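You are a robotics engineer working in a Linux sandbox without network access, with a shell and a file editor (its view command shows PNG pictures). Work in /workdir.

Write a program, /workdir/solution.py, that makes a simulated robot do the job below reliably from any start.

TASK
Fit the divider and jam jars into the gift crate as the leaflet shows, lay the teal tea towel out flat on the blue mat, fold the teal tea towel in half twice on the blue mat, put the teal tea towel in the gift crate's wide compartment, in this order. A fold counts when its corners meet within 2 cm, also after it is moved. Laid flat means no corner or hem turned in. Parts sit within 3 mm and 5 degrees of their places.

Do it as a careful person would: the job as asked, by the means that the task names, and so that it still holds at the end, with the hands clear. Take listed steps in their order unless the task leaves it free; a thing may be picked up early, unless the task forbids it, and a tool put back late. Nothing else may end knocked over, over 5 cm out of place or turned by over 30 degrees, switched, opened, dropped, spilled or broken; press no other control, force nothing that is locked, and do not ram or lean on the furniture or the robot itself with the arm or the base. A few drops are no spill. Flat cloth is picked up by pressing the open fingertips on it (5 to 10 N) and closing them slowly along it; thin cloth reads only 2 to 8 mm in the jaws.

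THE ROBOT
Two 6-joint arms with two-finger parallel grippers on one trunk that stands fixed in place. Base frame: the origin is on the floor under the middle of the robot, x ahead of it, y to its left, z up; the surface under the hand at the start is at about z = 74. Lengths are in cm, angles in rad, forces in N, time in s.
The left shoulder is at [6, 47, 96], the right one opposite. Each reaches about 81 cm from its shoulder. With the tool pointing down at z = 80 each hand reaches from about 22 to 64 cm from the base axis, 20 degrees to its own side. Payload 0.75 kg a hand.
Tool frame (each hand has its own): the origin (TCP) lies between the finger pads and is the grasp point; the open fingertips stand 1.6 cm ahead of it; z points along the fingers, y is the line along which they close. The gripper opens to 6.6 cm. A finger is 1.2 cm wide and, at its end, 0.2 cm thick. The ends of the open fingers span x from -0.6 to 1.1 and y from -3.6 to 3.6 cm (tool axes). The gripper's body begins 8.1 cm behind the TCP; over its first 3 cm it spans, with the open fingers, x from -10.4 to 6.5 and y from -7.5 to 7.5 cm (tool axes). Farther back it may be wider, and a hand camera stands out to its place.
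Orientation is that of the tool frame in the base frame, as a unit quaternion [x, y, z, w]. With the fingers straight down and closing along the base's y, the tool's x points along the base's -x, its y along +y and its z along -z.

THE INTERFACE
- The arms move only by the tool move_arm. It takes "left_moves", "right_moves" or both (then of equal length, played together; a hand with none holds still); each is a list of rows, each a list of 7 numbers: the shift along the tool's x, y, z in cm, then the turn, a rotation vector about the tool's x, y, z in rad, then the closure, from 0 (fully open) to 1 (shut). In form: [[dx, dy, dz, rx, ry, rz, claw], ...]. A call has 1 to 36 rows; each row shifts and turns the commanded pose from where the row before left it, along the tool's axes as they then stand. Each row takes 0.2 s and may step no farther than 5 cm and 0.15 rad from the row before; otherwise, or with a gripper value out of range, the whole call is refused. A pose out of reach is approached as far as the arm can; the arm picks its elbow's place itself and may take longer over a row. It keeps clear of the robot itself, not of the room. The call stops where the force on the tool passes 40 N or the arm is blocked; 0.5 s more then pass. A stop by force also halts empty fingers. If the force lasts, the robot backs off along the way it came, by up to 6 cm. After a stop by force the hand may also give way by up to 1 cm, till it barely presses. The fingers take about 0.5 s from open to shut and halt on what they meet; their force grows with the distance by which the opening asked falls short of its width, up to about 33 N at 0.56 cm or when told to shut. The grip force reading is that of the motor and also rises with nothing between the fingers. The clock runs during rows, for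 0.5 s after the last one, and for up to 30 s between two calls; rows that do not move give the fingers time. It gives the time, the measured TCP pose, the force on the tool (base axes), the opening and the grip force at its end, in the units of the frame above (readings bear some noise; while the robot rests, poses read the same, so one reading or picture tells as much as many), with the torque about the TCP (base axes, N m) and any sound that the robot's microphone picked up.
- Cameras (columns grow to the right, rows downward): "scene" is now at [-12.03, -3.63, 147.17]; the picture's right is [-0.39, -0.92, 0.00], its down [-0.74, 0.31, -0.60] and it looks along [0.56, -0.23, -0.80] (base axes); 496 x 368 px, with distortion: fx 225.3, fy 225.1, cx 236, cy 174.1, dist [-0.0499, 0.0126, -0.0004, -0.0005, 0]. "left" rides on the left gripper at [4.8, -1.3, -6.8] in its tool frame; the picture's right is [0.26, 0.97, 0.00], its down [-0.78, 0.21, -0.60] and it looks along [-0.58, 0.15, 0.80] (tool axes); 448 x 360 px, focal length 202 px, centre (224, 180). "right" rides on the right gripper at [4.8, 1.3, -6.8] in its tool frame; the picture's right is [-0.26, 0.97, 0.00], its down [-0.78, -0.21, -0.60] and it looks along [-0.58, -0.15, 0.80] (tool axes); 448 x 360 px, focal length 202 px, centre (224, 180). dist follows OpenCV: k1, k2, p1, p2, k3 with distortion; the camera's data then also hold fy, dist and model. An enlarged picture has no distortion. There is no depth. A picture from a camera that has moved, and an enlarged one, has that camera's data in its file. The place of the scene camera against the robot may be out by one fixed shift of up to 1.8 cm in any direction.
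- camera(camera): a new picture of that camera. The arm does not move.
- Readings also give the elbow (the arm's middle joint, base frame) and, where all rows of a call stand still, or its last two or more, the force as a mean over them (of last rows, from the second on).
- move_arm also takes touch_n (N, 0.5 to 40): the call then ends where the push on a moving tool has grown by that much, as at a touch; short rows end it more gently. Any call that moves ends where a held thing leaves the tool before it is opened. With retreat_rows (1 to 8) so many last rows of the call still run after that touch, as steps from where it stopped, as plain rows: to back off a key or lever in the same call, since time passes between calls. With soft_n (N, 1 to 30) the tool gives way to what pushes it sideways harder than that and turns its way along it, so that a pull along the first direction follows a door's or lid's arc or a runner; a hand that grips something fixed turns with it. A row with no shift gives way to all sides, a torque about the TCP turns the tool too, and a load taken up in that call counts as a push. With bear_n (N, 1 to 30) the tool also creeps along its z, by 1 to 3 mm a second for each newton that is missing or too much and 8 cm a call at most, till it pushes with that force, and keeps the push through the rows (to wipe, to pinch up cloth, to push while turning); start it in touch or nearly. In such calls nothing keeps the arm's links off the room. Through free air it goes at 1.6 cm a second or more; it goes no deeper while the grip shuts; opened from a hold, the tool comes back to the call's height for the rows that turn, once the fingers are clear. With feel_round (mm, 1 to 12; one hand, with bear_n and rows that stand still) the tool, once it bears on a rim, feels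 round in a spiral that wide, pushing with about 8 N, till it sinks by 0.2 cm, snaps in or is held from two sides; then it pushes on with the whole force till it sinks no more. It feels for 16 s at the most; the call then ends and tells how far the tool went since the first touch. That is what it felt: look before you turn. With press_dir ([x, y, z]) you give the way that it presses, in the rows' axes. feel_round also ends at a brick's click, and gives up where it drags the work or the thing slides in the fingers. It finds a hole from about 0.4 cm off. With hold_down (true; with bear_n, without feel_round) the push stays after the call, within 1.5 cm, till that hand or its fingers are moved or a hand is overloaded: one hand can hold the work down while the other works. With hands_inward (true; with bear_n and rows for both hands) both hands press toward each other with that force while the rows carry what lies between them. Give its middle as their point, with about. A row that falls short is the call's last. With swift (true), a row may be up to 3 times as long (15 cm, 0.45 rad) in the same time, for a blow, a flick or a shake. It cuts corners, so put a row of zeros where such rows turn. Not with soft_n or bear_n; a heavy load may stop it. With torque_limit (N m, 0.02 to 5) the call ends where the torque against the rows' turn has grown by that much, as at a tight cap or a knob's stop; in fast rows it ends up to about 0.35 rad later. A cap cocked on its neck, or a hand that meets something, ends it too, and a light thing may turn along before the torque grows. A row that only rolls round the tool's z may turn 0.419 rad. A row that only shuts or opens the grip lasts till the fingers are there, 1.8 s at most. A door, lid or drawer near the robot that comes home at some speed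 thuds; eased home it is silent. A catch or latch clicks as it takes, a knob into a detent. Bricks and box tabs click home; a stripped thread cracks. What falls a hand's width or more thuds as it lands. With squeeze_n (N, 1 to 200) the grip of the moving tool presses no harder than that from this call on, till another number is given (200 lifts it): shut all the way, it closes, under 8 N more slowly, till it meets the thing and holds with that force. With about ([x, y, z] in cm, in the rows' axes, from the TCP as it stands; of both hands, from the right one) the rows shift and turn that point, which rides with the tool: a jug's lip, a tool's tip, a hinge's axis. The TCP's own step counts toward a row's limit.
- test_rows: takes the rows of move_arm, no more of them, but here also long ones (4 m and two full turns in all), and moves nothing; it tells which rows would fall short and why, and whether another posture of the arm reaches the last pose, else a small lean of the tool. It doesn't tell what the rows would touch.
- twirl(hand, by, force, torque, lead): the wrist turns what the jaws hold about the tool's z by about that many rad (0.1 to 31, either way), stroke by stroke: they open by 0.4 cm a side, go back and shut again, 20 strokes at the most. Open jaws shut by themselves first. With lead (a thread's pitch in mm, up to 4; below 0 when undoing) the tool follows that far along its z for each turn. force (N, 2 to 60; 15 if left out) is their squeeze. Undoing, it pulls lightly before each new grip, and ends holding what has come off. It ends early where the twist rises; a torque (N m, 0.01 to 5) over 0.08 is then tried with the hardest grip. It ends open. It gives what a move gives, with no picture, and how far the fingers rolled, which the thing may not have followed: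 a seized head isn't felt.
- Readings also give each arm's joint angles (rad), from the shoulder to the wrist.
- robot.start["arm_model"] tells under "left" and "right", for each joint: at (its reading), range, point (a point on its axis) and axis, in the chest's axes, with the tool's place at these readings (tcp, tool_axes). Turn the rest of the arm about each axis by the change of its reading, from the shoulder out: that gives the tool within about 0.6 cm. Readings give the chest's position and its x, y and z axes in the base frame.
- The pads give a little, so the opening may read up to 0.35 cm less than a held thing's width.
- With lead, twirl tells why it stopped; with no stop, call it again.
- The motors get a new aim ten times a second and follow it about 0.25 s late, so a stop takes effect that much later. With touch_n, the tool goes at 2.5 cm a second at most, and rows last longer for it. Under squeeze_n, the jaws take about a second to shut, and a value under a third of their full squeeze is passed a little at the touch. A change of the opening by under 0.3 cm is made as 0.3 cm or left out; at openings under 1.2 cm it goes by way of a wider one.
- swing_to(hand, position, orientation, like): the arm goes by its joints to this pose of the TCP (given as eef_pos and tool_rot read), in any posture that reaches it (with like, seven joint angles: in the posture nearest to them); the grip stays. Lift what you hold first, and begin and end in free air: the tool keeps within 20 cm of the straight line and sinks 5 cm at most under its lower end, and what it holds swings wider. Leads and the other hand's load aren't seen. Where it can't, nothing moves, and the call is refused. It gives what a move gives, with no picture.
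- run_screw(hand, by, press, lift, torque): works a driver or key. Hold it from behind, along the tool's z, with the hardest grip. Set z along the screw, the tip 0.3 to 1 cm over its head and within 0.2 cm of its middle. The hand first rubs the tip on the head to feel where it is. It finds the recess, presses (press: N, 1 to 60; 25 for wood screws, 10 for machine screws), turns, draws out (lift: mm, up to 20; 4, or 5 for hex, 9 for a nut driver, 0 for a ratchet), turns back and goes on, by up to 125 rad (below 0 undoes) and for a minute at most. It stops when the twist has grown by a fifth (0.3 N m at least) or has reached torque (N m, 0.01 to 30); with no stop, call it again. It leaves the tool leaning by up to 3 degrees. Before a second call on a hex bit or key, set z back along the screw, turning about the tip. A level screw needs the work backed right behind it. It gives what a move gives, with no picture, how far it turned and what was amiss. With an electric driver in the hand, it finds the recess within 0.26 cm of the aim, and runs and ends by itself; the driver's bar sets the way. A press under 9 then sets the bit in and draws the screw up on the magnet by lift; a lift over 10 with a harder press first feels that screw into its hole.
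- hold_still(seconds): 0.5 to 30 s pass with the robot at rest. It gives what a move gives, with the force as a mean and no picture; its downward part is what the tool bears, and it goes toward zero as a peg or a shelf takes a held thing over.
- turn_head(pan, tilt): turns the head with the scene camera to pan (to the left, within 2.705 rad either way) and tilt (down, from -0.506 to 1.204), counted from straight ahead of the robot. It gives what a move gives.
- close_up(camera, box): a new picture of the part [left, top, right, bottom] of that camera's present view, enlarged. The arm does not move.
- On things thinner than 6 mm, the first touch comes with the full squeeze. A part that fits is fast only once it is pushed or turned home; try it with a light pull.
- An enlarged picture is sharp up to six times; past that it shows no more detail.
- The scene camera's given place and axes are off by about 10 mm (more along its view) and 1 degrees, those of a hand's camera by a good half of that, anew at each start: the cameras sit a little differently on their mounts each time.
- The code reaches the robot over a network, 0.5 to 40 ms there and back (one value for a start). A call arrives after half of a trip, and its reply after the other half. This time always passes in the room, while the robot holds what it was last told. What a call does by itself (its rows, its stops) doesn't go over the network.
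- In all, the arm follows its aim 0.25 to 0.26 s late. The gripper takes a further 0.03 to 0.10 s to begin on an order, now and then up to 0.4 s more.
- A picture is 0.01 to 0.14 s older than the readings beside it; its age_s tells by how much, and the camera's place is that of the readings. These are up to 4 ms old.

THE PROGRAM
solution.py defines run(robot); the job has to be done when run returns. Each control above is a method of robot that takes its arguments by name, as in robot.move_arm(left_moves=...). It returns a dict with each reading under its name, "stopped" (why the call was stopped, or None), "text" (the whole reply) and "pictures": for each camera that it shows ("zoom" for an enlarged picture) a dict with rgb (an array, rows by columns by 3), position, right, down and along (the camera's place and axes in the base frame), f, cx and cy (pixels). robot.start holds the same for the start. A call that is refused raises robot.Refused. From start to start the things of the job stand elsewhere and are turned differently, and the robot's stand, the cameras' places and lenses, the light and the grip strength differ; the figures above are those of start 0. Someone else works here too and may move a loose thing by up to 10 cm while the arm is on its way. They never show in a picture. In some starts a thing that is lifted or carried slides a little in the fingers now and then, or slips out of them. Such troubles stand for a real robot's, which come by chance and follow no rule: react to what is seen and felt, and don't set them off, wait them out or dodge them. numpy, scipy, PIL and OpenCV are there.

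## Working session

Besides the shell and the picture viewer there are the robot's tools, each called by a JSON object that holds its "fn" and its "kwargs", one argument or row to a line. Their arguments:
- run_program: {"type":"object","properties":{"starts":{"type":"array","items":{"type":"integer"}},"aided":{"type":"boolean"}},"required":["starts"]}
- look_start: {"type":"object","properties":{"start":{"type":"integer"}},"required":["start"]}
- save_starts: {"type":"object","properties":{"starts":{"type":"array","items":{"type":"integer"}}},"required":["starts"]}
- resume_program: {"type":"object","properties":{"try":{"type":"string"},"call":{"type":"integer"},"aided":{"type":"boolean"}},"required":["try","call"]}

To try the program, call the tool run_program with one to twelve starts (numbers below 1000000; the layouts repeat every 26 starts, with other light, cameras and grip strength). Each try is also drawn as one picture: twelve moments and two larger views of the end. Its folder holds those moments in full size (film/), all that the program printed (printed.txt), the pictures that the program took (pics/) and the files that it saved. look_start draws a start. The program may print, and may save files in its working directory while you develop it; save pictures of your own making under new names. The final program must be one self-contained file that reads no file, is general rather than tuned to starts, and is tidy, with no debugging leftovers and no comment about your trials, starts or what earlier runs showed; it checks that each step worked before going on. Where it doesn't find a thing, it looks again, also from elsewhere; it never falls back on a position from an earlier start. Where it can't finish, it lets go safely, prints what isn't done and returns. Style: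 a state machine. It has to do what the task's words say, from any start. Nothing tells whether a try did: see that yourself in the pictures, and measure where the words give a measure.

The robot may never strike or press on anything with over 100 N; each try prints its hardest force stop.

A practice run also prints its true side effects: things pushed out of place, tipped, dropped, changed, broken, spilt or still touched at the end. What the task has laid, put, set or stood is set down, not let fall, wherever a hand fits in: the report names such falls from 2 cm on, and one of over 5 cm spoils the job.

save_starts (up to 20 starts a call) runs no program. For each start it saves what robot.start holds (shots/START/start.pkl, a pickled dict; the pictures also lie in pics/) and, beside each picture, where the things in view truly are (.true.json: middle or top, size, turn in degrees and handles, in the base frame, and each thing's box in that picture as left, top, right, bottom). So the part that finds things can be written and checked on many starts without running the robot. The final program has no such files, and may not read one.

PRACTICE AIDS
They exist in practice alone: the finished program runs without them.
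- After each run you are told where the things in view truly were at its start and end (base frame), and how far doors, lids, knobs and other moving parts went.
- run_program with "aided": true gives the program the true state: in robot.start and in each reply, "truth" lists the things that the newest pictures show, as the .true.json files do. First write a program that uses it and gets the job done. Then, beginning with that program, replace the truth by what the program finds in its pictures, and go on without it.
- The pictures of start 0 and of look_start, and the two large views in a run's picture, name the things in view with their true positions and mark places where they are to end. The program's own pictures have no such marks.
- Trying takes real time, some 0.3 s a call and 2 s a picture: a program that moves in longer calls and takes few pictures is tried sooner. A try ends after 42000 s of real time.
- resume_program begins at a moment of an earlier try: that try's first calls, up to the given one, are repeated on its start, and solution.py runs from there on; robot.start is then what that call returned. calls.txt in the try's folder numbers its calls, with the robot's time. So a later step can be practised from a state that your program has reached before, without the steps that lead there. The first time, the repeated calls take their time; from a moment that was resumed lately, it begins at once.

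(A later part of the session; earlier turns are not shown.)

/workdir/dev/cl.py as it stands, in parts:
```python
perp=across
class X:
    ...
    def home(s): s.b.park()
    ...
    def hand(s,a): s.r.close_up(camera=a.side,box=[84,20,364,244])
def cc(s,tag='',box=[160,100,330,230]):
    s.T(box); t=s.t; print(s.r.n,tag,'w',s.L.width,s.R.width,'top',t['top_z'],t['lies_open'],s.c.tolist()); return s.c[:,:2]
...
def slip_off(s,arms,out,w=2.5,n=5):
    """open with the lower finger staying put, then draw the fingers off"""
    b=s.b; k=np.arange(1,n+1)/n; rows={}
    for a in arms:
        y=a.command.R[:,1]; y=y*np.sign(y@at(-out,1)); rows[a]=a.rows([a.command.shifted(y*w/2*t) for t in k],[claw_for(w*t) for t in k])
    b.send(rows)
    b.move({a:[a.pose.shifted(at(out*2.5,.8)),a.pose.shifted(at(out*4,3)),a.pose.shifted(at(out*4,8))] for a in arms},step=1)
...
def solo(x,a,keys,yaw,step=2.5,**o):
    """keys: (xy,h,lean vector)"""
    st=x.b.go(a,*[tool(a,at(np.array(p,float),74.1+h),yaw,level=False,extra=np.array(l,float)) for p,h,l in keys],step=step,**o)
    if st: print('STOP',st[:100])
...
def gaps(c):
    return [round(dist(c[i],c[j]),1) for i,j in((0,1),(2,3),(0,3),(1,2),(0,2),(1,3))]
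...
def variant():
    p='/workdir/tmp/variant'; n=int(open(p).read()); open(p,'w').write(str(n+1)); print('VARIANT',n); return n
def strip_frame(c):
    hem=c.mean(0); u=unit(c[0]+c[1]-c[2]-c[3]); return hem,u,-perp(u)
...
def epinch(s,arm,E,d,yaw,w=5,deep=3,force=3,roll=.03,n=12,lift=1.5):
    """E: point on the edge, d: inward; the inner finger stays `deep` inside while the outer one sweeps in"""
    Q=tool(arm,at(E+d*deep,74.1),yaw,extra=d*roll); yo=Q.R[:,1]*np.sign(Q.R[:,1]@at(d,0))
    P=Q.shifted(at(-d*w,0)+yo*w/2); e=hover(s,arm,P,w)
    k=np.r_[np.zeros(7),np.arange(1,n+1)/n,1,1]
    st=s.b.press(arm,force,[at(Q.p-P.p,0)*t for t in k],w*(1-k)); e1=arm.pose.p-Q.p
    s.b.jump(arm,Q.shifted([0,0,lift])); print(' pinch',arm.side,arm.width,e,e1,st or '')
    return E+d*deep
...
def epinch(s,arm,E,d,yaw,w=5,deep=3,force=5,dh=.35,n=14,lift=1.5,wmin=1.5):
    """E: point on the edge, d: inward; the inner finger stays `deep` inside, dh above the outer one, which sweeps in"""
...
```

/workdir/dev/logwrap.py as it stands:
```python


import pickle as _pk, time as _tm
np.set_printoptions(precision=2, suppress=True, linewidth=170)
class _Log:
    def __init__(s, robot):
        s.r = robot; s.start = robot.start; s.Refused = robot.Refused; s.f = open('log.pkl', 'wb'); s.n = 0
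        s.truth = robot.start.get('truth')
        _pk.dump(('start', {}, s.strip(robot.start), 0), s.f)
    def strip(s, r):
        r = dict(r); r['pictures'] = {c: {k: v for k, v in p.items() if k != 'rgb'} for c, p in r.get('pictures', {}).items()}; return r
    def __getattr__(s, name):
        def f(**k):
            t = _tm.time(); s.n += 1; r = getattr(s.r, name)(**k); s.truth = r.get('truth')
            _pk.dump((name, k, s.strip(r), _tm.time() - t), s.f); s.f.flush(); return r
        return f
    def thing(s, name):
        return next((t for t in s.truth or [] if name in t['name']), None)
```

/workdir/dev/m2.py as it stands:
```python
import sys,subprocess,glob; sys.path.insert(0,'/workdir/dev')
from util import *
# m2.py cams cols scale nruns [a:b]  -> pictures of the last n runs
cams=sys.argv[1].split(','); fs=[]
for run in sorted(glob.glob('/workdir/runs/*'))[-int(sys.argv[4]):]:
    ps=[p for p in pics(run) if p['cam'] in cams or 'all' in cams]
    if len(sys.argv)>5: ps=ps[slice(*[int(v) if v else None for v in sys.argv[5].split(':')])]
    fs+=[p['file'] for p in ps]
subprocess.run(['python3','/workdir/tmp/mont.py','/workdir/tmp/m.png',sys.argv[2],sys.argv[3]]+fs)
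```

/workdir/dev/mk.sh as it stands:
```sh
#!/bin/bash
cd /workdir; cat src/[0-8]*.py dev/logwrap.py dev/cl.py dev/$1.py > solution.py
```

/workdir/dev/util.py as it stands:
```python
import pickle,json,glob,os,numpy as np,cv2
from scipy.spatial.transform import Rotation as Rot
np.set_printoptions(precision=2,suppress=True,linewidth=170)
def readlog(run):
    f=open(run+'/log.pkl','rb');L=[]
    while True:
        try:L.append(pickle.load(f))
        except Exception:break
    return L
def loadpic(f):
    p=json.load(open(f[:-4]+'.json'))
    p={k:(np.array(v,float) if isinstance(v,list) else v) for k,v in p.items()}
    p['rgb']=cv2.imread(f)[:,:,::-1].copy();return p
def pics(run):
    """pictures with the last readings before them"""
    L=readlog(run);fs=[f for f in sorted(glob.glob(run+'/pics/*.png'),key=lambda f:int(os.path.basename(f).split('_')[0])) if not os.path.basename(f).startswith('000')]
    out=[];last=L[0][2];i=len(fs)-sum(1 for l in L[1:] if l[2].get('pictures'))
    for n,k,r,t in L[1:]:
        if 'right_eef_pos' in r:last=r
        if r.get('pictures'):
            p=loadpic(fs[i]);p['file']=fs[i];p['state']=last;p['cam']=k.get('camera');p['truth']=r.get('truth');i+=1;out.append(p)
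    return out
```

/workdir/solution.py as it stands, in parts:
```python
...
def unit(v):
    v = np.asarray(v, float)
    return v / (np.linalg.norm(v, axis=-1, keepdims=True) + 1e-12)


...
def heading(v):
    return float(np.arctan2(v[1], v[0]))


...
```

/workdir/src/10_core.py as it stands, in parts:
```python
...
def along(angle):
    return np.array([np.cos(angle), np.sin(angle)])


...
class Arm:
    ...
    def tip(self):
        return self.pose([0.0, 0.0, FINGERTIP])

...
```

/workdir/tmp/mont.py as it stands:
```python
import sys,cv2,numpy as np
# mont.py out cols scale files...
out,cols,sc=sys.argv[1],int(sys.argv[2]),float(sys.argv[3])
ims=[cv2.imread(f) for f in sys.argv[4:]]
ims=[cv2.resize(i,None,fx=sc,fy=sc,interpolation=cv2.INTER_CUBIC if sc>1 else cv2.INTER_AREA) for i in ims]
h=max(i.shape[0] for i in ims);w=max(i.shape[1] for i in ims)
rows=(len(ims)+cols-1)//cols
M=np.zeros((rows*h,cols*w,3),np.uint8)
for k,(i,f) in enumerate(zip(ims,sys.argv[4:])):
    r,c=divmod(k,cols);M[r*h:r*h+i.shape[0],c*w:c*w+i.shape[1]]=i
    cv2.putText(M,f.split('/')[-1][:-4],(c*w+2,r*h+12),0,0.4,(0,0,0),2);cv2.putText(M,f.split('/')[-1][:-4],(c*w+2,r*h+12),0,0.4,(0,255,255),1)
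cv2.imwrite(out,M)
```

View /workdir/tmp/m.png

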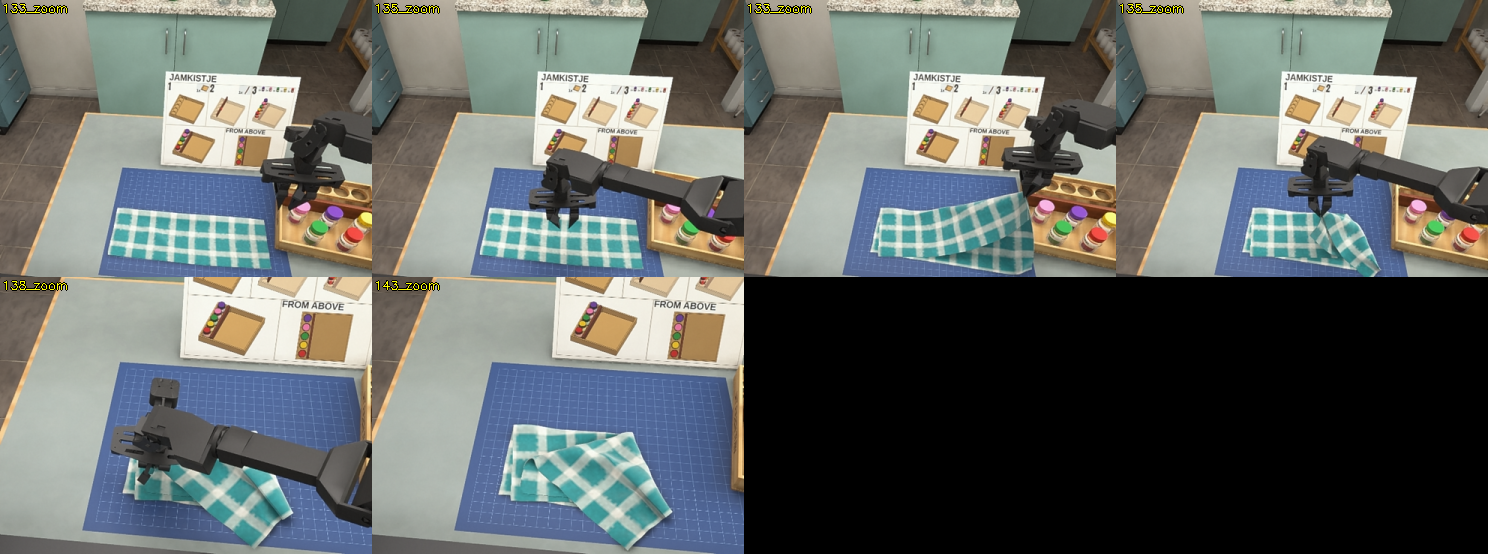

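```bash
cd /workdir && cat >> dev/cl.py <<'EOF'
def flip(x,inset=3.5,deep=3,force=3,dh=.35,W=[150,20,370,220],yf=14,hh=22):
    b=x.b; L,R=b.arms; Z=(0,0)
    c=cc(x); hem,u,d=strip_frame(c); C=(c[0]+c[1])/2; u=-u
    G=epinch(x,L,C+d*inset,u,heading(d),w=deep+2,deep=deep,force=force,dh=dh); x.hand(L)
    yaw=L.yaw
    solo(x,L,[(G+u*1,8,Z),((G[0],yf),hh,Z)],yaw,1.5); c=cc(x,'up',W)
    T=(c[2]+c[3])/2; F=np.array([G[0],yf]); u=unit(T+inset*d-F); d=perp(u); T=T+inset*d-deep*u; yaw=heading(d)
    solo(x,L,[(F+u*2,hh-3,Z),((F+T)/2,hh*.55,-u*.15)],yaw,1.5); cc(x,'mid',W)
    solo(x,L,[(T-u*2,4,-u*.15),(T,1.2,-u*.2)],yaw,1.5); print(gaps(cc(x,'down'))); x.hand(L)
    slip_off(x,(L,),u); x.home(); c=cc(x,'rel'); print(gaps(c)); return c
EOF
bash dev/mk.sh e40; echo 0 > tmp/variant; sed -i 's/yf=14/yf=20/' solution.py
```

```text
(no output)
```

{"fn": "resume_program", "kwargs": {
  "try": "runs/056_start0",
  "call": 98,
  "aided": true
}}

```text
start 0: the program ran to its end; ended at 180 s after 19 calls; force stops 0; side effects: none; picture: runs/065_start0/film.png
truly, at the start (base frame, cm): crate divider middle [51.5, -46.5, 77.0], turned 170.0 degrees; strawberry jam jar middle [39.1, -49.0, 78.0], turned 170.0 degrees; quince jam jar middle [44.8, -54.3, 78.0], turned 170.0 degrees; gooseberry jam jar middle [40.6, -40.1, 78.0], turned 170.0 degrees; rhubarb jam jar middle [47.7, -37.0, 78.0], turned 170.0 degrees; blackberry jam jar middle [46.2, -45.6, 78.0], turned 170.0 degrees; teal tea towel middle [45.3, 19.8, 75.5], its own corners [[56.1, 5.2, 74.1], [66.2, 19.0, 74.1], [25.9, 18.1, 74.1], [34.6, 8.8, 74.1]], 37% lying open; blue mat top [45.0, -7.0, 74.0], turned -90.0 degrees; gift crate's wide compartment top [45.5, -45.5, 74.6],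 turned 170.0 degrees; gift crate middle [49.0, -46.1, 76.1], turned 170.0 degrees
truly, at the end (base frame, cm): crate divider middle [51.5, -46.5, 77.0], turned 170.0 degrees; strawberry jam jar middle [39.1, -49.0, 78.0], turned 170.0 degrees; quince jam jar middle [44.8, -54.3, 78.0], turned 170.0 degrees; gooseberry jam jar middle [40.6, -40.1, 78.0], turned 170.0 degrees; rhubarb jam jar middle [47.7, -37.0, 78.0], turned 170.0 degrees; blackberry jam jar middle [46.2, -45.6, 78.0], turned 170.0 degrees; teal tea towel middle [33.9, -0.1, 74.7], its own corners [[27.9, -9.5, 75.4], [27.2, -11.3, 76.4], [26.9, -11.0, 74.2], [27.4, -12.0, 74.1]], 26% lying open; blue mat top [45.0, -7.0, 74.0], turned -90.0 degrees; gift crate's wide compartment top [45.5, -45.5, 74.6], turned 170.0 degrees; gift crate middle [49.0, -46.1, 76.1], turned 170.0 degrees
VARIANT 0
3  w 2.48 2.45 top 75.6 0.5 [[30.5, 18.1, 74.1], [30.5, 18.3, 74.4], [30.3, -26.8, 74.2], [30.5, -27.4, 74.1]]
 pinch left 0.29 [ 0.04 -0.15  0.87] [-0.09  0.03  0.2 ] 
10 up w 0.29 2.45 top 97.8 0.35 [[31.1, 21.2, 96.1], [32.0, 20.2, 97.8], [26.9, -10.7, 74.2], [27.4, -11.7, 74.1]]
12 mid w 0.29 2.45 top 88.3 0.3 [[30.3, 7.1, 87.3], [30.4, 5.7, 88.3], [26.8, -10.7, 74.2], [27.4, -11.7, 74.1]]
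14 down w 0.29 2.45 top 78.8 0.25 [[28.7, -7.3, 75.8], [28.6, -8.1, 76.9], [27.0, -10.8, 74.3], [27.6, -11.8, 74.1]]
[0.8, 1.2, 4.6, 3.1, 3.9, 3.8]
19 rel w 2.52 2.45 top 78.6 0.26 [[27.9, -9.5, 75.4], [27.2, -11.3, 76.4], [26.9, -11.0, 74.2], [27.4, -12.0, 74.1]]
[1.9, 1.1, 2.5, 0.4, 1.8, 0.7]
```

{"fn": "resume_program", "kwargs": {
  "try": "runs/056_start0",
  "call": 98,
  "aided": true
}}

```text
start 0: the program ran to its end; ended at 181 s after 19 calls; force stops 0; side effects: none; picture: runs/066_start0/film.png
truly, at the start (base frame, cm): crate divider middle [51.5, -46.5, 77.0], turned 170.0 degrees; strawberry jam jar middle [39.1, -49.0, 78.0], turned 170.0 degrees; quince jam jar middle [44.8, -54.3, 78.0], turned 170.0 degrees; gooseberry jam jar middle [40.6, -40.1, 78.0], turned 170.0 degrees; rhubarb jam jar middle [47.7, -37.0, 78.0], turned 170.0 degrees; blackberry jam jar middle [46.2, -45.6, 78.0], turned 170.0 degrees; teal tea towel middle [45.3, 19.8, 75.5], its own corners [[56.1, 5.2, 74.1], [66.2, 19.0, 74.1], [25.9, 18.1, 74.1], [34.6, 8.8, 74.1]], 37% lying open; blue mat top [45.0, -7.0, 74.0], turned -90.0 degrees; gift crate's wide compartment top [45.5, -45.5, 74.6], turned 170.0 degrees; gift crate middle [49.0, -46.1, 76.1], turned 170.0 degrees
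truly, at the end (base frame, cm): crate divider middle [51.5, -46.5, 77.0], turned 170.0 degrees; strawberry jam jar middle [39.1, -49.0, 78.0], turned 170.0 degrees; quince jam jar middle [44.8, -54.3, 78.0], turned 170.0 degrees; gooseberry jam jar middle [40.6, -40.1, 78.0], turned 170.0 degrees; rhubarb jam jar middle [47.7, -37.0, 78.0], turned 170.0 degrees; blackberry jam jar middle [46.2, -45.6, 78.0], turned 170.0 degrees; teal tea towel middle [37.3, -2.6, 74.6], its own corners [[30.9, -12.7, 75.2], [30.0, -12.8, 74.4], [29.7, -14.1, 74.2], [29.9, -14.6, 74.1]], 26% lying open; blue mat top [45.0, -7.0, 74.0], turned -90.0 degrees; gift crate's wide compartment top [45.5, -45.5, 74.6], turned 170.0 degrees; gift crate middle [49.0, -46.1, 76.1], turned 170.0 degrees
VARIANT 1
3  w 2.48 2.45 top 75.6 0.5 [[30.5, 18.1, 74.1], [30.5, 18.3, 74.4], [30.3, -26.8, 74.2], [30.5, -27.4, 74.1]]
 pinch left 0.25 [-0.07 -0.06  0.83] [-0.31  0.21  0.21] 
10 up w 0.25 2.45 top 96.6 0.38 [[30.6, 20.0, 95.8], [30.5, 19.8, 96.5], [29.6, -12.4, 74.2], [29.8, -13.0, 74.1]]
12 mid w 0.25 2.45 top 86.9 0.31 [[30.4, 4.2, 85.6], [31.1, 2.2, 85.7], [29.6, -12.4, 74.2], [29.8, -13.0, 74.1]]
14 down w 0.25 2.45 top 77.8 0.27 [[31.0, -10.3, 76.4], [30.5, -11.6, 75.6], [29.8, -13.3, 74.2], [30.0, -13.9, 74.1]]
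[1.4, 0.6, 3.7, 1.8, 3.2, 2.4]
19 rel w 2.48 2.45 top 77.9 0.26 [[30.9, -12.7, 75.2], [30.0, -12.8, 74.4], [29.7, -14.1, 74.2], [29.9, -14.6, 74.1]]
[0.9, 0.5, 2.1, 1.3, 1.8, 1.8]
```

```bash
cd /workdir && python3 dev/m2.py scene 4 0.75 2 2:
```

```text
(no output)
```

View /workdir/tmp/m.png

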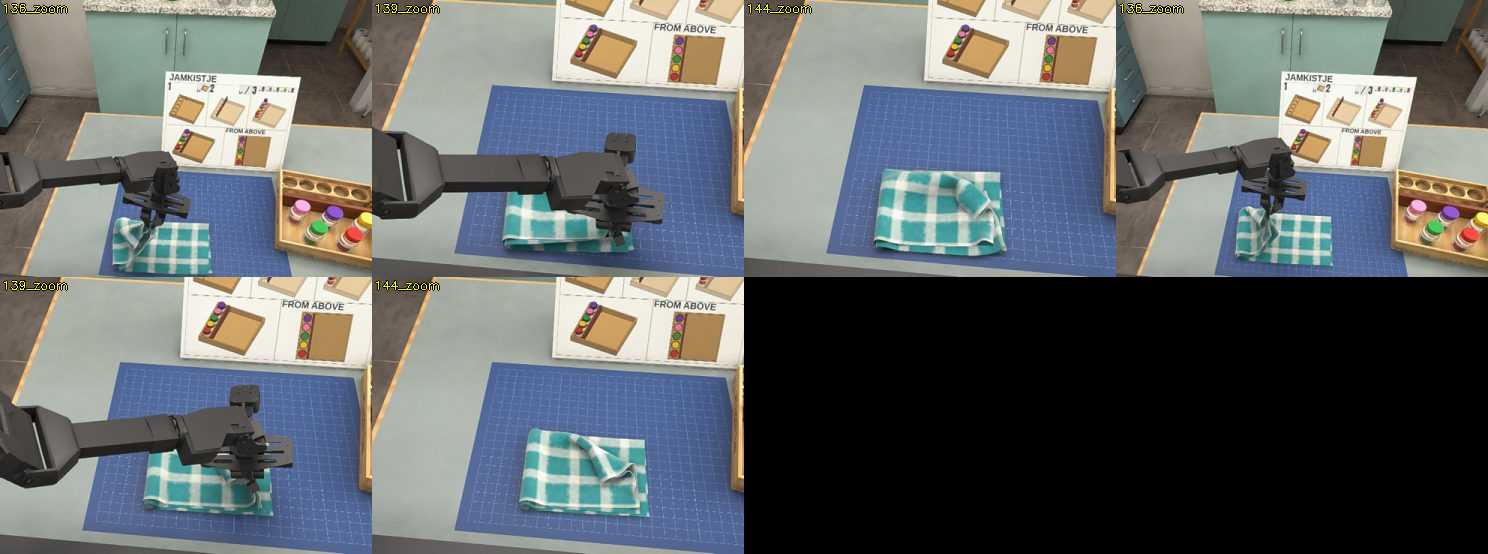

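```bash
cd /workdir && cat >> dev/cl.py <<'EOF'
def lowflip(x,inset=7,hh=5,deep=3,force=3,dh=.35,W=[130,80,350,245],drag=22):
    b=x.b; L,R=b.arms; Z=(0,0)
    c=cc(x); hem,u,d=strip_frame(c); C=(c[0]+c[1])/2; u=-u
    G=epinch(x,L,C+d*inset,u,heading(d),w=deep+2,deep=deep,force=force,dh=dh)
    yaw=L.yaw; F=G-u*drag
    solo(x,L,[(F,1.5,Z)],yaw,2.5); c=cc(x,'dragged',W)
    T=(c[2]+c[3])/2; u=unit(T+inset*d-F); d=perp(u); T=T+inset*d-deep*u; yaw=heading(d)
    solo(x,L,[(F+u*1.5,hh*.7,-u*.2),(F+u*5,hh,-u*.5),(F+u*10,hh,-u*.5)],yaw,1.5); cc(x,'turned',W)
    solo(x,L,[((F+T)/2,hh,-u*.5)],yaw,1.5); cc(x,'mid',W)
    solo(x,L,[(T-u*3,hh*.7,-u*.3),(T,1.2,-u*.3)],yaw,1.5); print(gaps(cc(x,'down'))); x.hand(L)
    slip_off(x,(L,),u); x.home(); c=cc(x,'rel'); print(gaps(c)); return c
EOF
cat > dev/e41.py <<'EOF'
def run(robot):
    x=X(robot); V=variant(); lowflip(x,*[(7,5),(8,8)][V])
EOF
bash dev/mk.sh e41; echo 0 > tmp/variant
```

```text
(no output)
```

{"fn": "resume_program", "kwargs": {
  "try": "runs/056_start0",
  "call": 98,
  "aided": true
}}

```text
start 0: the program ran to its end; ended at 181 s after 20 calls; force stops 0; side effects: none; picture: runs/067_start0/film.png
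truly, at the start (base frame, cm): crate divider middle [51.5, -46.5, 77.0], turned 170.0 degrees; strawberry jam jar middle [39.1, -49.0, 78.0], turned 170.0 degrees; quince jam jar middle [44.8, -54.3, 78.0], turned 170.0 degrees; gooseberry jam jar middle [40.6, -40.1, 78.0], turned 170.0 degrees; rhubarb jam jar middle [47.7, -37.0, 78.0], turned 170.0 degrees; blackberry jam jar middle [46.2, -45.6, 78.0], turned 170.0 degrees; teal tea towel middle [45.3, 19.8, 75.5], its own corners [[56.1, 5.2, 74.1], [66.2, 19.0, 74.1], [25.9, 18.1, 74.1], [34.6, 8.8, 74.1]], 37% lying open; blue mat top [45.0, -7.0, 74.0], turned -90.0 degrees; gift crate's wide compartment top [45.5, -45.5, 74.6], turned 170.0 degrees; gift crate middle [49.0, -46.1, 76.1], turned 170.0 degrees
truly, at the end (base frame, cm): crate divider middle [51.5, -46.5, 77.0], turned 170.0 degrees; strawberry jam jar middle [39.1, -49.0, 78.0], turned 170.0 degrees; quince jam jar middle [44.8, -54.3, 78.0], turned 170.0 degrees; gooseberry jam jar middle [40.6, -40.1, 78.0], turned 170.0 degrees; rhubarb jam jar middle [47.7, -37.0, 78.0], turned 170.0 degrees; blackberry jam jar middle [46.2, -45.6, 78.0], turned 170.0 degrees; teal tea towel middle [37.6, 3.1, 74.4], its own corners [[30.2, -6.3, 75.4], [30.1, -6.5, 74.5], [29.7, -8.7, 74.2], [29.9, -9.3, 74.1]], 27% lying open; blue mat top [45.0, -7.0, 74.0], turned -90.0 degrees; gift crate's wide compartment top [45.5, -45.5, 74.6], turned 170.0 degrees; gift crate middle [49.0, -46.1, 76.1], turned 170.0 degrees
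VARIANT 0
3  w 2.48 2.45 top 75.6 0.5 [[30.5, 18.1, 74.1], [30.5, 18.3, 74.4], [30.3, -26.8, 74.2], [30.5, -27.4, 74.1]]
 pinch left 0.25 [-0.07 -0.1   0.84] [-0.26  0.16  0.34] 
9 dragged w 0.25 2.45 top 76.8 0.49 [[30.9, 38.3, 76.1], [30.8, 38.0, 76.8], [29.6, -6.6, 74.2], [29.8, -7.1, 74.1]]
11 turned w 0.25 2.45 top 79.4 0.42 [[31.0, 26.3, 78.1], [31.3, 25.3, 77.3], [29.6, -6.3, 74.2], [29.8, -6.9, 74.1]]
13 mid w 0.25 2.45 top 79.2 0.37 [[30.5, 15.8, 78.3], [31.0, 14.5, 77.2], [29.6, -6.3, 74.2], [29.8, -6.9, 74.1]]
15 down w 0.25 2.45 top 76.3 0.27 [[31.3, -5.5, 75.3], [30.6, -5.7, 75.1], [29.8, -7.9, 74.2], [30.0, -8.5, 74.1]]
[0.7, 0.6, 3.3, 2.3, 2.8, 2.9]
20 rel w 2.48 2.45 top 76.2 0.27 [[30.2, -6.3, 75.4], [30.1, -6.5, 74.5], [29.7, -8.7, 74.2], [29.9, -9.3, 74.1]]
[0.2, 0.6, 3.0, 2.2, 2.5, 2.8]
```

{"fn": "resume_program", "kwargs": {
  "try": "runs/056_start0",
  "call": 98,
  "aided": true
}}

```text
start 0: the program ran to its end; ended at 181 s after 20 calls; force stops 0; side effects: none; picture: runs/068_start0/film.png
truly, at the start (base frame, cm): crate divider middle [51.5, -46.5, 77.0], turned 170.0 degrees; strawberry jam jar middle [39.1, -49.0, 78.0], turned 170.0 degrees; quince jam jar middle [44.8, -54.3, 78.0], turned 170.0 degrees; gooseberry jam jar middle [40.6, -40.1, 78.0], turned 170.0 degrees; rhubarb jam jar middle [47.7, -37.0, 78.0], turned 170.0 degrees; blackberry jam jar middle [46.2, -45.6, 78.0], turned 170.0 degrees; teal tea towel middle [45.3, 19.8, 75.5], its own corners [[56.1, 5.2, 74.1], [66.2, 19.0, 74.1], [25.9, 18.1, 74.1], [34.6, 8.8, 74.1]], 37% lying open; blue mat top [45.0, -7.0, 74.0], turned -90.0 degrees; gift crate's wide compartment top [45.5, -45.5, 74.6], turned 170.0 degrees; gift crate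 middle [49.0, -46.1, 76.1], turned 170.0 degrees
truly, at the end (base frame, cm): crate divider middle [51.5, -46.5, 77.0], turned 170.0 degrees; strawberry jam jar middle [39.1, -49.0, 78.0], turned 170.0 degrees; quince jam jar middle [44.8, -54.3, 78.0], turned 170.0 degrees; gooseberry jam jar middle [40.6, -40.1, 78.0], turned 170.0 degrees; rhubarb jam jar middle [47.7, -37.0, 78.0], turned 170.0 degrees; blackberry jam jar middle [46.2, -45.6, 78.0], turned 170.0 degrees; teal tea towel middle [39.4, 3.7, 74.4], its own corners [[33.0, -5.9, 76.7], [34.7, -4.8, 74.3], [31.5, -7.7, 74.2], [31.7, -8.3, 74.1]], 27% lying open; blue mat top [45.0, -7.0, 74.0], turned -90.0 degrees; gift crate's wide compartment top [45.5, -45.5, 74.6], turned 170.0 degrees; gift crate middle [49.0, -46.1, 76.1], turned 170.0 degrees
VARIANT 1
3  w 2.48 2.45 top 75.6 0.5 [[30.5, 18.1, 74.1], [30.5, 18.3, 74.4], [30.3, -26.8, 74.2], [30.5, -27.4, 74.1]]
 pinch left 0.22 [-0.08 -0.02  0.82] [-0.25  0.28  0.26] 
9 dragged w 0.22 2.45 top 76.4 0.5 [[30.9, 38.4, 74.8], [30.8, 38.4, 75.5], [31.5, -6.8, 74.2], [31.7, -7.4, 74.1]]
11 turned w 0.22 2.45 top 82.3 0.43 [[32.2, 25.2, 79.8], [35.2, 24.7, 76.6], [31.5, -6.5, 74.2], [31.7, -7.1, 74.1]]
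13 mid w 0.22 2.45 top 82.2 0.37 [[34.1, 14.3, 78.2], [37.7, 14.8, 75.8], [31.5, -6.5, 74.2], [31.7, -7.1, 74.1]]
15 down w 0.22 2.45 top 76.9 0.27 [[33.7, -5.9, 76.5], [35.3, -3.9, 74.3], [31.8, -7.3, 74.2], [32.0, -7.8, 74.1]]
[2.6, 0.5, 2.5, 4.9, 2.4, 5.1]
20 rel w 2.48 2.45 top 76.7 0.27 [[33.0, -5.9, 76.7], [34.7, -4.8, 74.3], [31.5, -7.7, 74.2], [31.7, -8.3, 74.1]]
[2.0, 0.6, 2.7, 4.3, 2.3, 4.6]
```

```bash
cd /workdir && python3 dev/m2.py scene 4 0.75 2 2:
```

```text
(no output)
```

View /workdir/tmp/m.png

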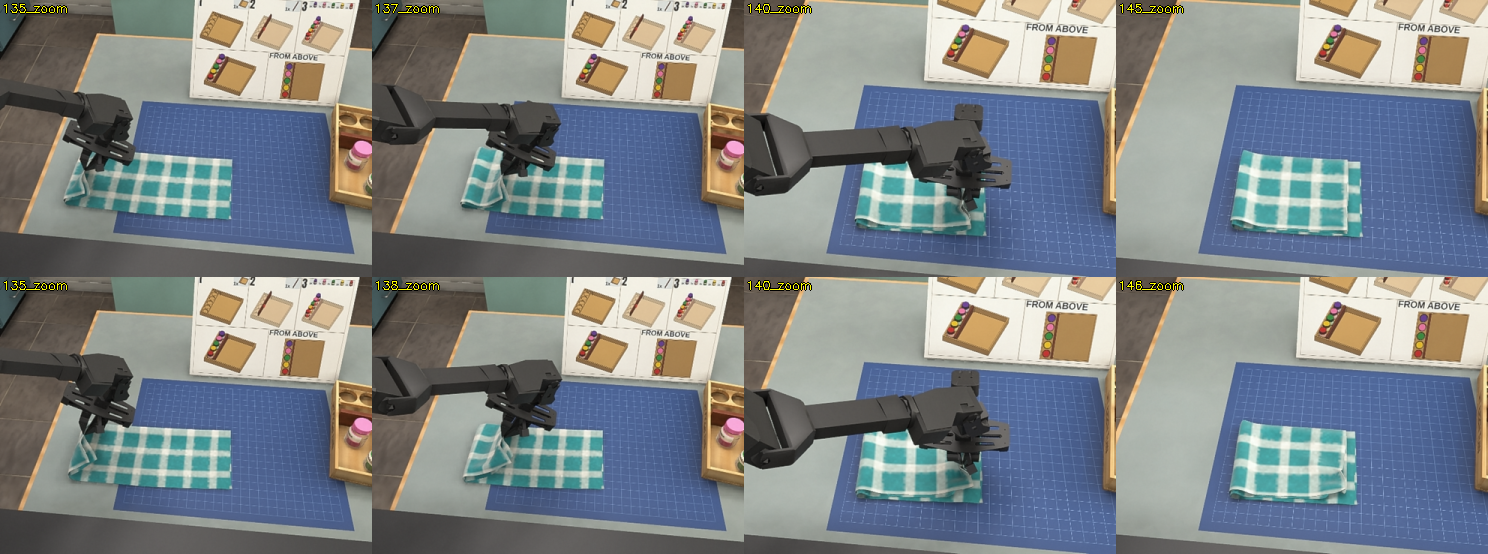

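```bash
cd /workdir && cat >> dev/cl.py <<'EOF'
def lowflip(x,inset=7,hh=5,deep=3,force=3,dh=.35,W=[130,80,350,245],drag=24,lip=2.2,h2=None):
    b=x.b; L,R=b.arms; Z=(0,0); h2=h2 or hh
    c=x.T()[:,:2]; hem,u,d=strip_frame(c); C=(c[0]+c[1])/2; u=-u
    G=epinch(x,L,C+d*inset,u,heading(d),w=deep+2,deep=deep,force=force,dh=dh)
    yaw=L.yaw; F=G-u*drag
    solo(x,L,[(F,1.5,Z)],yaw,2.5); c=x.T()[:,:2]
    T=(c[2]+c[3])/2; u=unit(T+inset*d-F); d=perp(u); T=T+inset*d-lip*u; yaw=heading(d)
    solo(x,L,[(F+u*1.5,hh*.7,-u*.2),(F+u*5,hh,-u*.5),(F+u*15,hh,-u*.5),(T-u*10,h2,-u*.4),(T-u*2,h2,-u*.3)],yaw,1.5)
    for i in range(5):
        c=x.T()[:,:2]; T=(c[2]+c[3])/2+inset*d-lip*u; rest=(T-L.tip[:2])@u; print('  rest',round(rest,1),x.c.tolist())
        if rest<1.3: break
        solo(x,L,[(T-u*.8,h2,-u*.3)],yaw,1)
    solo(x,L,[(T,1.2,-u*.3)],yaw,1); print(gaps(cc(x,'down'))); x.hand(L)
    slip_off(x,(L,),u); x.home(); c=cc(x,'rel'); print(gaps(c)); return c,u
def carry(x,u,inset=7,deep=3,dh=.7,roll=1.2,W=[130,80,350,245]):
    b=x.b; R=x.R; Z=(0,0); c=x.T()[:,:2]; d=perp(u); C=c.mean(0); C=C+u*((c-C)@u).max()
    G=epinch(x,R,C+d*inset,-u,heading(d),w=deep+2,deep=deep,force=3,dh=dh); x.hand(R); yaw=R.yaw
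    solo(x,R,[(G,4,Z),(G-u*3,12,u*roll*.4),(G-u*8,24,u*roll*.5)],yaw,1.5); print(gaps(cc(x,'hang',[150,20,370,220]))); x.hand(R)
    v=along(-.3); E=np.array([52,-14.]); y2=heading(perp(v))
    solo(x,R,[(E-v*22,24,v*roll)],y2,2.5); print(gaps(cc(x,'hang',[150,20,370,220])))
    solo(x,R,[(E-v*20,19,v*roll),(E-v*16,16,v*roll*.8),(E-v*8,10,v*roll*.4),(E-v*2,3,Z),(E,1.2,Z)],y2,1.5); print(gaps(cc(x,'down')))
    slip_off(x,(R,),v); x.home(); c=cc(x,'rel'); print(gaps(c)); return c
EOF
cat > dev/e41.py <<'EOF'
def run(robot):
    x=X(robot); V=variant(); c,u=lowflip(x,*[(7,5),(6,4)][V],h2=[5,6][V]); carry(x,u,roll=[1.1,0][V])
EOF
bash dev/mk.sh e41; echo 0 > tmp/variant
```

```text
(no output)
```

{"fn": "resume_program", "kwargs": {
  "try": "runs/056_start0",
  "call": 98,
  "aided": true
}}

```text
start 0: the program crashed; ended at 193 s after 26 calls; force stops 0; side effects: jc towel is still touched; picture: runs/069_start0/film.png
truly, at the start (base frame, cm): crate divider middle [51.5, -46.5, 77.0], turned 170.0 degrees; strawberry jam jar middle [39.1, -49.0, 78.0], turned 170.0 degrees; quince jam jar middle [44.8, -54.3, 78.0], turned 170.0 degrees; gooseberry jam jar middle [40.6, -40.1, 78.0], turned 170.0 degrees; rhubarb jam jar middle [47.7, -37.0, 78.0], turned 170.0 degrees; blackberry jam jar middle [46.2, -45.6, 78.0], turned 170.0 degrees; teal tea towel middle [45.3, 19.8, 75.5], its own corners [[56.1, 5.2, 74.1], [66.2, 19.0, 74.1], [25.9, 18.1, 74.1], [34.6, 8.8, 74.1]], 37% lying open; blue mat top [45.0, -7.0, 74.0], turned -90.0 degrees; gift crate's wide compartment top [45.5, -45.5, 74.6], turned 170.0 degrees; gift crate middle [49.0, -46.1, 76.1], turned 170.0 degrees
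truly, at the end (base frame, cm): crate divider middle [51.5, -46.5, 77.0], turned 170.0 degrees; strawberry jam jar middle [39.1, -49.0, 78.0], turned 170.0 degrees; quince jam jar middle [44.8, -54.3, 78.0], turned 170.0 degrees; gooseberry jam jar middle [40.6, -40.1, 78.0], turned 170.0 degrees; rhubarb jam jar middle [47.7, -37.0, 78.0], turned 170.0 degrees; blackberry jam jar middle [46.2, -45.6, 78.0], turned 170.0 degrees; teal tea towel middle [37.9, 6.1, 74.4], its own corners [[30.7, -4.9, 75.1], [30.7, -4.9, 75.0], [30.0, -4.1, 74.2], [30.3, -4.7, 74.1]], 25% lying open; jam gift leaflet middle [78.0, -15.4, 87.3], turned -90.0 degrees; gift crate middle [49.0, -46.1, 76.1], turned 170.0 degrees
VARIANT 0
 pinch left 0.25 [-0.22  0.06  0.79] [-0.21  0.2   0.17] 
  rest 2.1 [[30.1, -1.1, 78.2], [30.1, -1.6, 78.1], [29.9, -4.2, 74.2], [30.1, -4.8, 74.1]]
  rest 0.8 [[30.4, -2.6, 78.3], [30.4, -3.1, 78.1], [29.9, -4.2, 74.2], [30.1, -4.8, 74.1]]
15 down w 0.25 2.45 top 77.2 0.27 [[32.0, -4.3, 76.1], [31.2, -4.6, 75.8], [29.9, -4.1, 74.2], [30.1, -4.7, 74.1]]
[0.9, 0.6, 1.9, 1.4, 2.1, 1.1]
20 rel w 2.52 2.45 top 75.7 0.26 [[30.5, -5.0, 75.4], [30.7, -5.7, 74.3], [29.8, -4.7, 74.2], [30.0, -5.3, 74.1]]
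[0.7, 0.6, 0.6, 1.3, 0.8, 0.8]
 pinch right 0.25 [-0.17  0.01  0.75] [-0.04  0.13  0.61] 
unreachable right [37.4  5.2 98.1] -0.011044067294600543
Traceback (most recent call last):
  File "solution.py", line 801, in run
    x=X(robot); V=variant(); c,u=lowflip(x,*[(7,5),(6,4)][V],h2=[5,6][V]); carry(x,u,roll=[1.1,0][V])
                                                                           ~~~~~^^^^^^^^^^^^^^^^^^^^^
  File "solution.py", line 795, in carry
    solo(x,R,[(G,4,Z),(G-u*3,12,u*roll*.4),(G-u*8,24,u*roll*.5)],yaw,1.5); print(gaps(cc(x,'hang',[150,20,370,220]))); x.hand(R)
    ~~~~^^^^^^^^^^^^^^^^^^^^^^^^^^^^^^^^^^^^^^^^^^^^^^^^^^^^^^^^^^^^^^^^^
  File "solution.py", line 620, in solo
    st=x.b.go(a,*[tool(a,at(np.array(p,float),74.1+h),yaw,level=False,extra=np.array(l,float)) for p,h,l in keys],step=step,**o)
                  ~~~~^^^^^^^^^^^^^^^^^^^^^^^^^^^^^^^^^^^^^^^^^^^^^^^^^^^^^^^^^^^^^^^^^^^^^^^^
  File "solution.py", line 552, in tool
    if P is None: print('unreachable',arm.side,tip,yaw); raise Retry
                                                         ^^^^^^^^^^^
<run_path>.Retry
```

{"fn": "resume_program", "kwargs": {
  "try": "runs/056_start0",
  "call": 98,
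  "aided": true
}}

```text
start 0: the program ran to its end; ended at 214 s after 37 calls; force stops 0; side effects: none; picture: runs/070_start0/film.png
truly, at the start (base frame, cm): crate divider middle [51.5, -46.5, 77.0], turned 170.0 degrees; strawberry jam jar middle [39.1, -49.0, 78.0], turned 170.0 degrees; quince jam jar middle [44.8, -54.3, 78.0], turned 170.0 degrees; gooseberry jam jar middle [40.6, -40.1, 78.0], turned 170.0 degrees; rhubarb jam jar middle [47.7, -37.0, 78.0], turned 170.0 degrees; blackberry jam jar middle [46.2, -45.6, 78.0], turned 170.0 degrees; teal tea towel middle [45.3, 19.8, 75.5], its own corners [[56.1, 5.2, 74.1], [66.2, 19.0, 74.1], [25.9, 18.1, 74.1], [34.6, 8.8, 74.1]], 37% lying open; blue mat top [45.0, -7.0, 74.0], turned -90.0 degrees; gift crate's wide compartment top [45.5, -45.5, 74.6], turned 170.0 degrees; gift crate middle [49.0, -46.1, 76.1], turned 170.0 degrees
truly, at the end (base frame, cm): crate divider middle [51.5, -46.5, 77.0], turned 170.0 degrees; strawberry jam jar middle [39.1, -49.0, 78.0], turned 170.0 degrees; quince jam jar middle [44.8, -54.3, 78.0], turned 170.0 degrees; gooseberry jam jar middle [40.6, -40.1, 78.0], turned 170.0 degrees; rhubarb jam jar middle [47.7, -37.0, 78.0], turned 170.0 degrees; blackberry jam jar middle [46.2, -45.6, 78.0], turned 170.0 degrees; teal tea towel middle [41.9, -10.2, 75.0], its own corners [[50.7, -21.4, 75.2], [50.6, -21.4, 74.2], [50.1, -21.3, 74.1], [34.1, -17.8, 75.4]], 28% lying open; blue mat top [45.0, -7.0, 74.0], turned -90.0 degrees; gift crate's wide compartment top [45.5, -45.5, 74.6], turned 170.0 degrees; gift crate middle [49.0, -46.1, 76.1], turned 170.0 degrees
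VARIANT 1
 pinch left 0.22 [-0.05 -0.03  0.89] [-0.22  0.22  0.31] 
  rest 2.2 [[30.1, -1.5, 79.1], [29.8, -1.9, 78.8], [29.6, -4.4, 74.2], [29.7, -5.0, 74.1]]
  rest 0.9 [[30.3, -2.8, 79.2], [30.1, -3.2, 78.9], [29.6, -4.4, 74.2], [29.7, -5.0, 74.1]]
15 down w 0.22 2.45 top 76.3 0.26 [[30.5, -3.5, 76.3], [30.6, -4.4, 75.8], [29.6, -4.5, 74.2], [29.8, -5.1, 74.1]]
[0.9, 0.6, 1.7, 1.0, 1.3, 1.1]
20 rel w 2.45 2.45 top 75.7 0.27 [[30.0, -5.4, 75.6], [30.0, -5.9, 74.3], [29.6, -5.5, 74.2], [29.7, -6.1, 74.1]]
[0.5, 0.6, 0.8, 0.6, 0.4, 0.4]
 pinch right 0.65 [-0.13  0.01  0.77] [-0.12  0.03  0.29] 
28 hang w 2.45 0.32 top 99.2 0.12 [[30.3, 5.2, 98.3], [30.2, 4.7, 97.0], [30.1, 5.1, 95.6], [24.0, 5.6, 77.0]]
[0.5, 6.1, 6.3, 0.4, 0.2, 6.3]
31 hang w 2.45 0.32 top 100.7 0.1 [[26.1, -11.5, 100.4], [26.5, -12.3, 99.1], [26.7, -12.5, 98.0], [25.0, -15.9, 77.1]]
[0.9, 3.8, 4.5, 0.3, 1.2, 3.9]
33 down w 2.45 0.32 top 77.4 0.27 [[50.6, -20.7, 77.1], [50.3, -21.0, 75.9], [50.0, -21.1, 75.2], [34.1, -17.7, 75.4]]
[0.4, 16.3, 16.8, 0.3, 0.7, 16.5]
37 rel w 2.45 2.56 top 77.3 0.28 [[50.7, -21.4, 75.2], [50.6, -21.4, 74.2], [50.1, -21.3, 74.1], [34.1, -17.8, 75.4]]
[0.1, 16.4, 17.0, 0.5, 0.6, 16.9]
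```

```bash
cd /workdir && python3 dev/m2.py all 5 0.6 2 -10:
```

```text
(no output)
```

View /workdir/tmp/m.png

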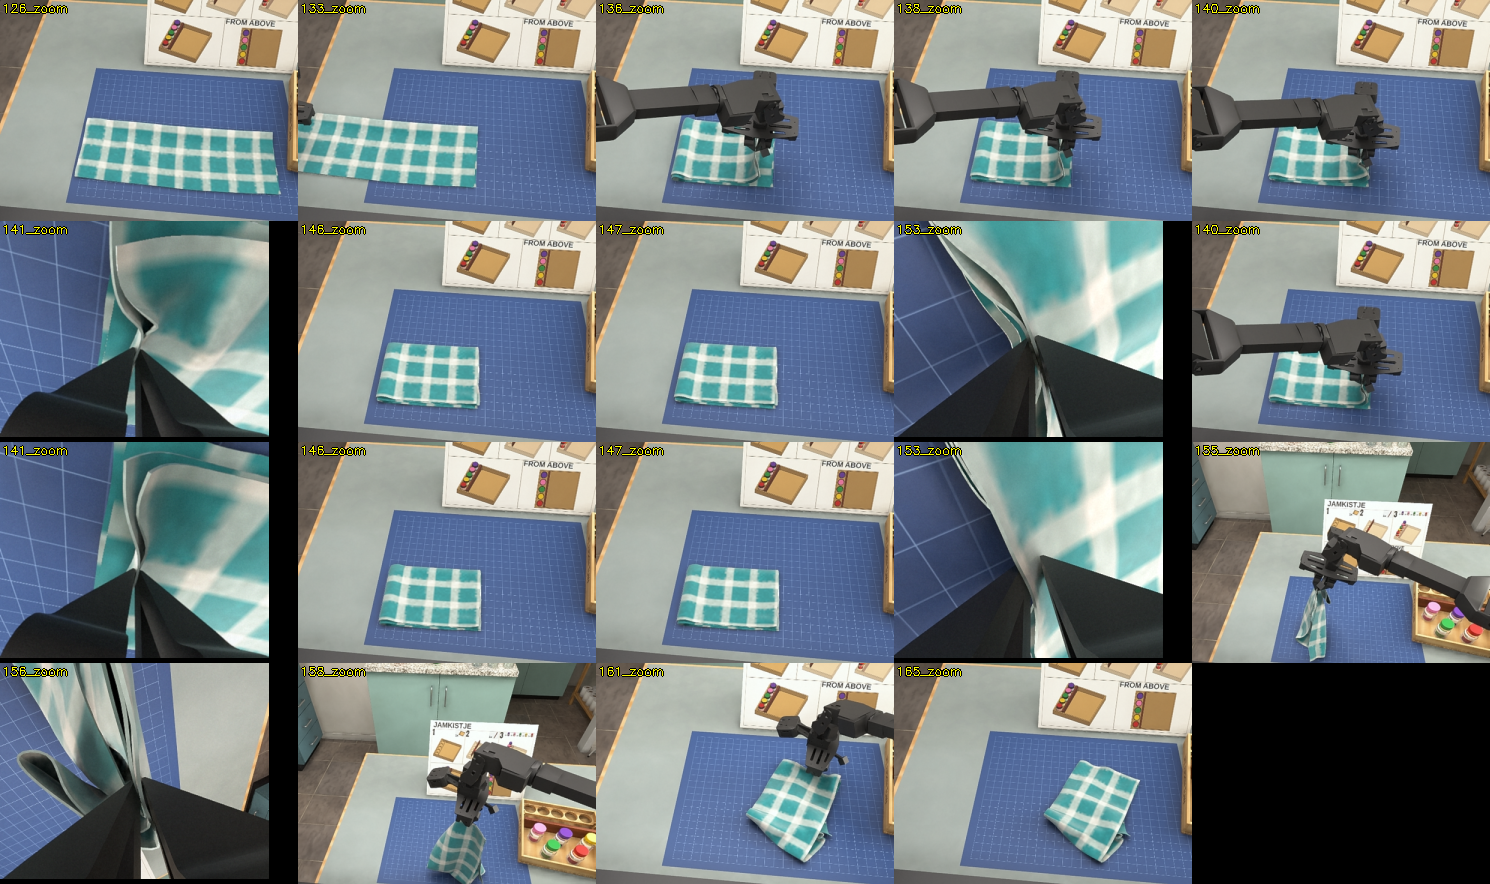

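```bash
cd /workdir && sed -n 115,121p runs/070_start0/calls.txt | cut -c1-120; cat >> dev/cl.py <<'EOF'
def carry2(x,R,off=0,deep=3,dh=.7,force=3,roll=0,W=[130,80,350,245],drag=2):
    b=x.b; Z=(0,0); c=cc(x); u=np.array([0,-1.]); d=perp(u); C=c.mean(0)
    G=epinch(x,R,C+d*16.7-u*(11-off),-d,heading(-u) if R is x.R else heading(u),w=deep+2.5,deep=deep,force=force,dh=dh); x.hand(R); yaw=R.yaw; print(gaps(cc(x,'held')))
    solo(x,R,[(G,3,Z),(G-d*3,10,Z),(G-d*8,18,Z)],yaw,1.5); print(gaps(cc(x,'hang',[150,20,370,220]))); x.hand(R)
    v=along(.6); E=np.array([50,8.]); y2=yaw+.6; L=16.5-deep
    solo(x,R,[(E-v*(L+drag),18,Z)],y2,2.5)
    solo(x,R,[(E-v*(L+drag),L+1,Z),(E-v*(L-1+drag*.5),L-2.5,Z),(E-v*(L*.5+drag*.5),L*.5,-v*roll*.5),(E-v*2,2.5,-v*roll),(E,1.2,-v*roll)],y2,1.5); print(gaps(cc(x,'down')))
    slip_off(x,(R,),v); x.home(); c=cc(x,'rel'); print(gaps(c)); return c
EOF
cat > dev/e42.py <<'EOF'
def run(robot):
    x=X(robot); V=variant(); carry2(x,x.L,**[dict(),dict(off=3,deep=3.5,dh=.6,force=4,roll=.3,drag=4)][V])
EOF
bash dev/mk.sh e42; echo 0 > tmp/variant
```

```text
115 175.5 s move_arm
116 178.2 s move_arm
117 182.3 s move_arm
118 182.4 s close_up
119 182.4 s close_up
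120 185.7 s move_arm
121 186.9 s move_arm
```

{"fn": "resume_program", "kwargs": {
  "try": "runs/070_start0",
  "call": 118,
  "aided": true
}}

```text
start 0: the program ran to its end; ended at 213 s after 19 calls; force stops 0; side effects: none; picture: runs/071_start0/film.png
truly, at the start (base frame, cm): crate divider middle [51.5, -46.5, 77.0], turned 170.0 degrees; strawberry jam jar middle [39.1, -49.0, 78.0], turned 170.0 degrees; quince jam jar middle [44.8, -54.3, 78.0], turned 170.0 degrees; gooseberry jam jar middle [40.6, -40.1, 78.0], turned 170.0 degrees; rhubarb jam jar middle [47.7, -37.0, 78.0], turned 170.0 degrees; blackberry jam jar middle [46.2, -45.6, 78.0], turned 170.0 degrees; teal tea towel middle [45.3, 19.8, 75.5], its own corners [[56.1, 5.2, 74.1], [66.2, 19.0, 74.1], [25.9, 18.1, 74.1], [34.6, 8.8, 74.1]], 37% lying open; blue mat top [45.0, -7.0, 74.0], turned -90.0 degrees; gift crate's wide compartment top [45.5, -45.5, 74.6], turned 170.0 degrees; gift crate middle [49.0, -46.1, 76.1], turned 170.0 degrees
truly, at the end (base frame, cm): crate divider middle [51.5, -46.5, 77.0], turned 170.0 degrees; strawberry jam jar middle [39.1, -49.0, 78.0], turned 170.0 degrees; quince jam jar middle [44.8, -54.3, 78.0], turned 170.0 degrees; gooseberry jam jar middle [40.6, -40.1, 78.0], turned 170.0 degrees; rhubarb jam jar middle [47.7, -37.0, 78.0], turned 170.0 degrees; blackberry jam jar middle [46.2, -45.6, 78.0], turned 170.0 degrees; teal tea towel middle [35.9, 5.1, 74.3], its own corners [[29.0, -5.8, 75.5], [29.1, -6.3, 74.3], [28.6, -5.9, 74.2], [28.9, -6.5, 74.1]], 26% lying open; blue mat top [45.0, -7.0, 74.0], turned -90.0 degrees; gift crate's wide compartment top [45.5, -45.5, 74.6], turned 170.0 degrees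; gift crate middle [49.0, -46.1, 76.1], turned 170.0 degrees
VARIANT 0
3  w 2.45 2.45 top 75.7 0.27 [[30.0, -5.4, 75.6], [30.0, -5.9, 74.3], [29.6, -5.5, 74.2], [29.7, -6.1, 74.1]]
 pinch left 0.0 [0.13 0.02 0.8 ] [1.08 0.   0.49] 
9 held w 0.0 2.45 top 76.0 0.26 [[29.0, -5.9, 75.5], [29.0, -6.3, 74.3], [28.6, -5.9, 74.2], [28.9, -6.5, 74.1]]
[0.4, 0.7, 0.6, 0.6, 0.4, 0.2]
11 hang w 0.0 2.45 top 75.7 0.26 [[29.0, -5.8, 75.5], [29.1, -6.3, 74.3], [28.6, -5.9, 74.2], [28.9, -6.5, 74.1]]
[0.5, 0.7, 0.7, 0.6, 0.4, 0.3]
15 down w 0.0 2.45 top 75.7 0.26 [[29.0, -5.8, 75.5], [29.1, -6.3, 74.3], [28.6, -5.9, 74.2], [28.9, -6.5, 74.1]]
[0.5, 0.7, 0.7, 0.6, 0.4, 0.3]
19 rel w 2.45 2.45 top 75.7 0.26 [[29.0, -5.8, 75.5], [29.1, -6.3, 74.3], [28.6, -5.9, 74.2], [28.9, -6.5, 74.1]]
[0.5, 0.7, 0.7, 0.6, 0.4, 0.3]
```

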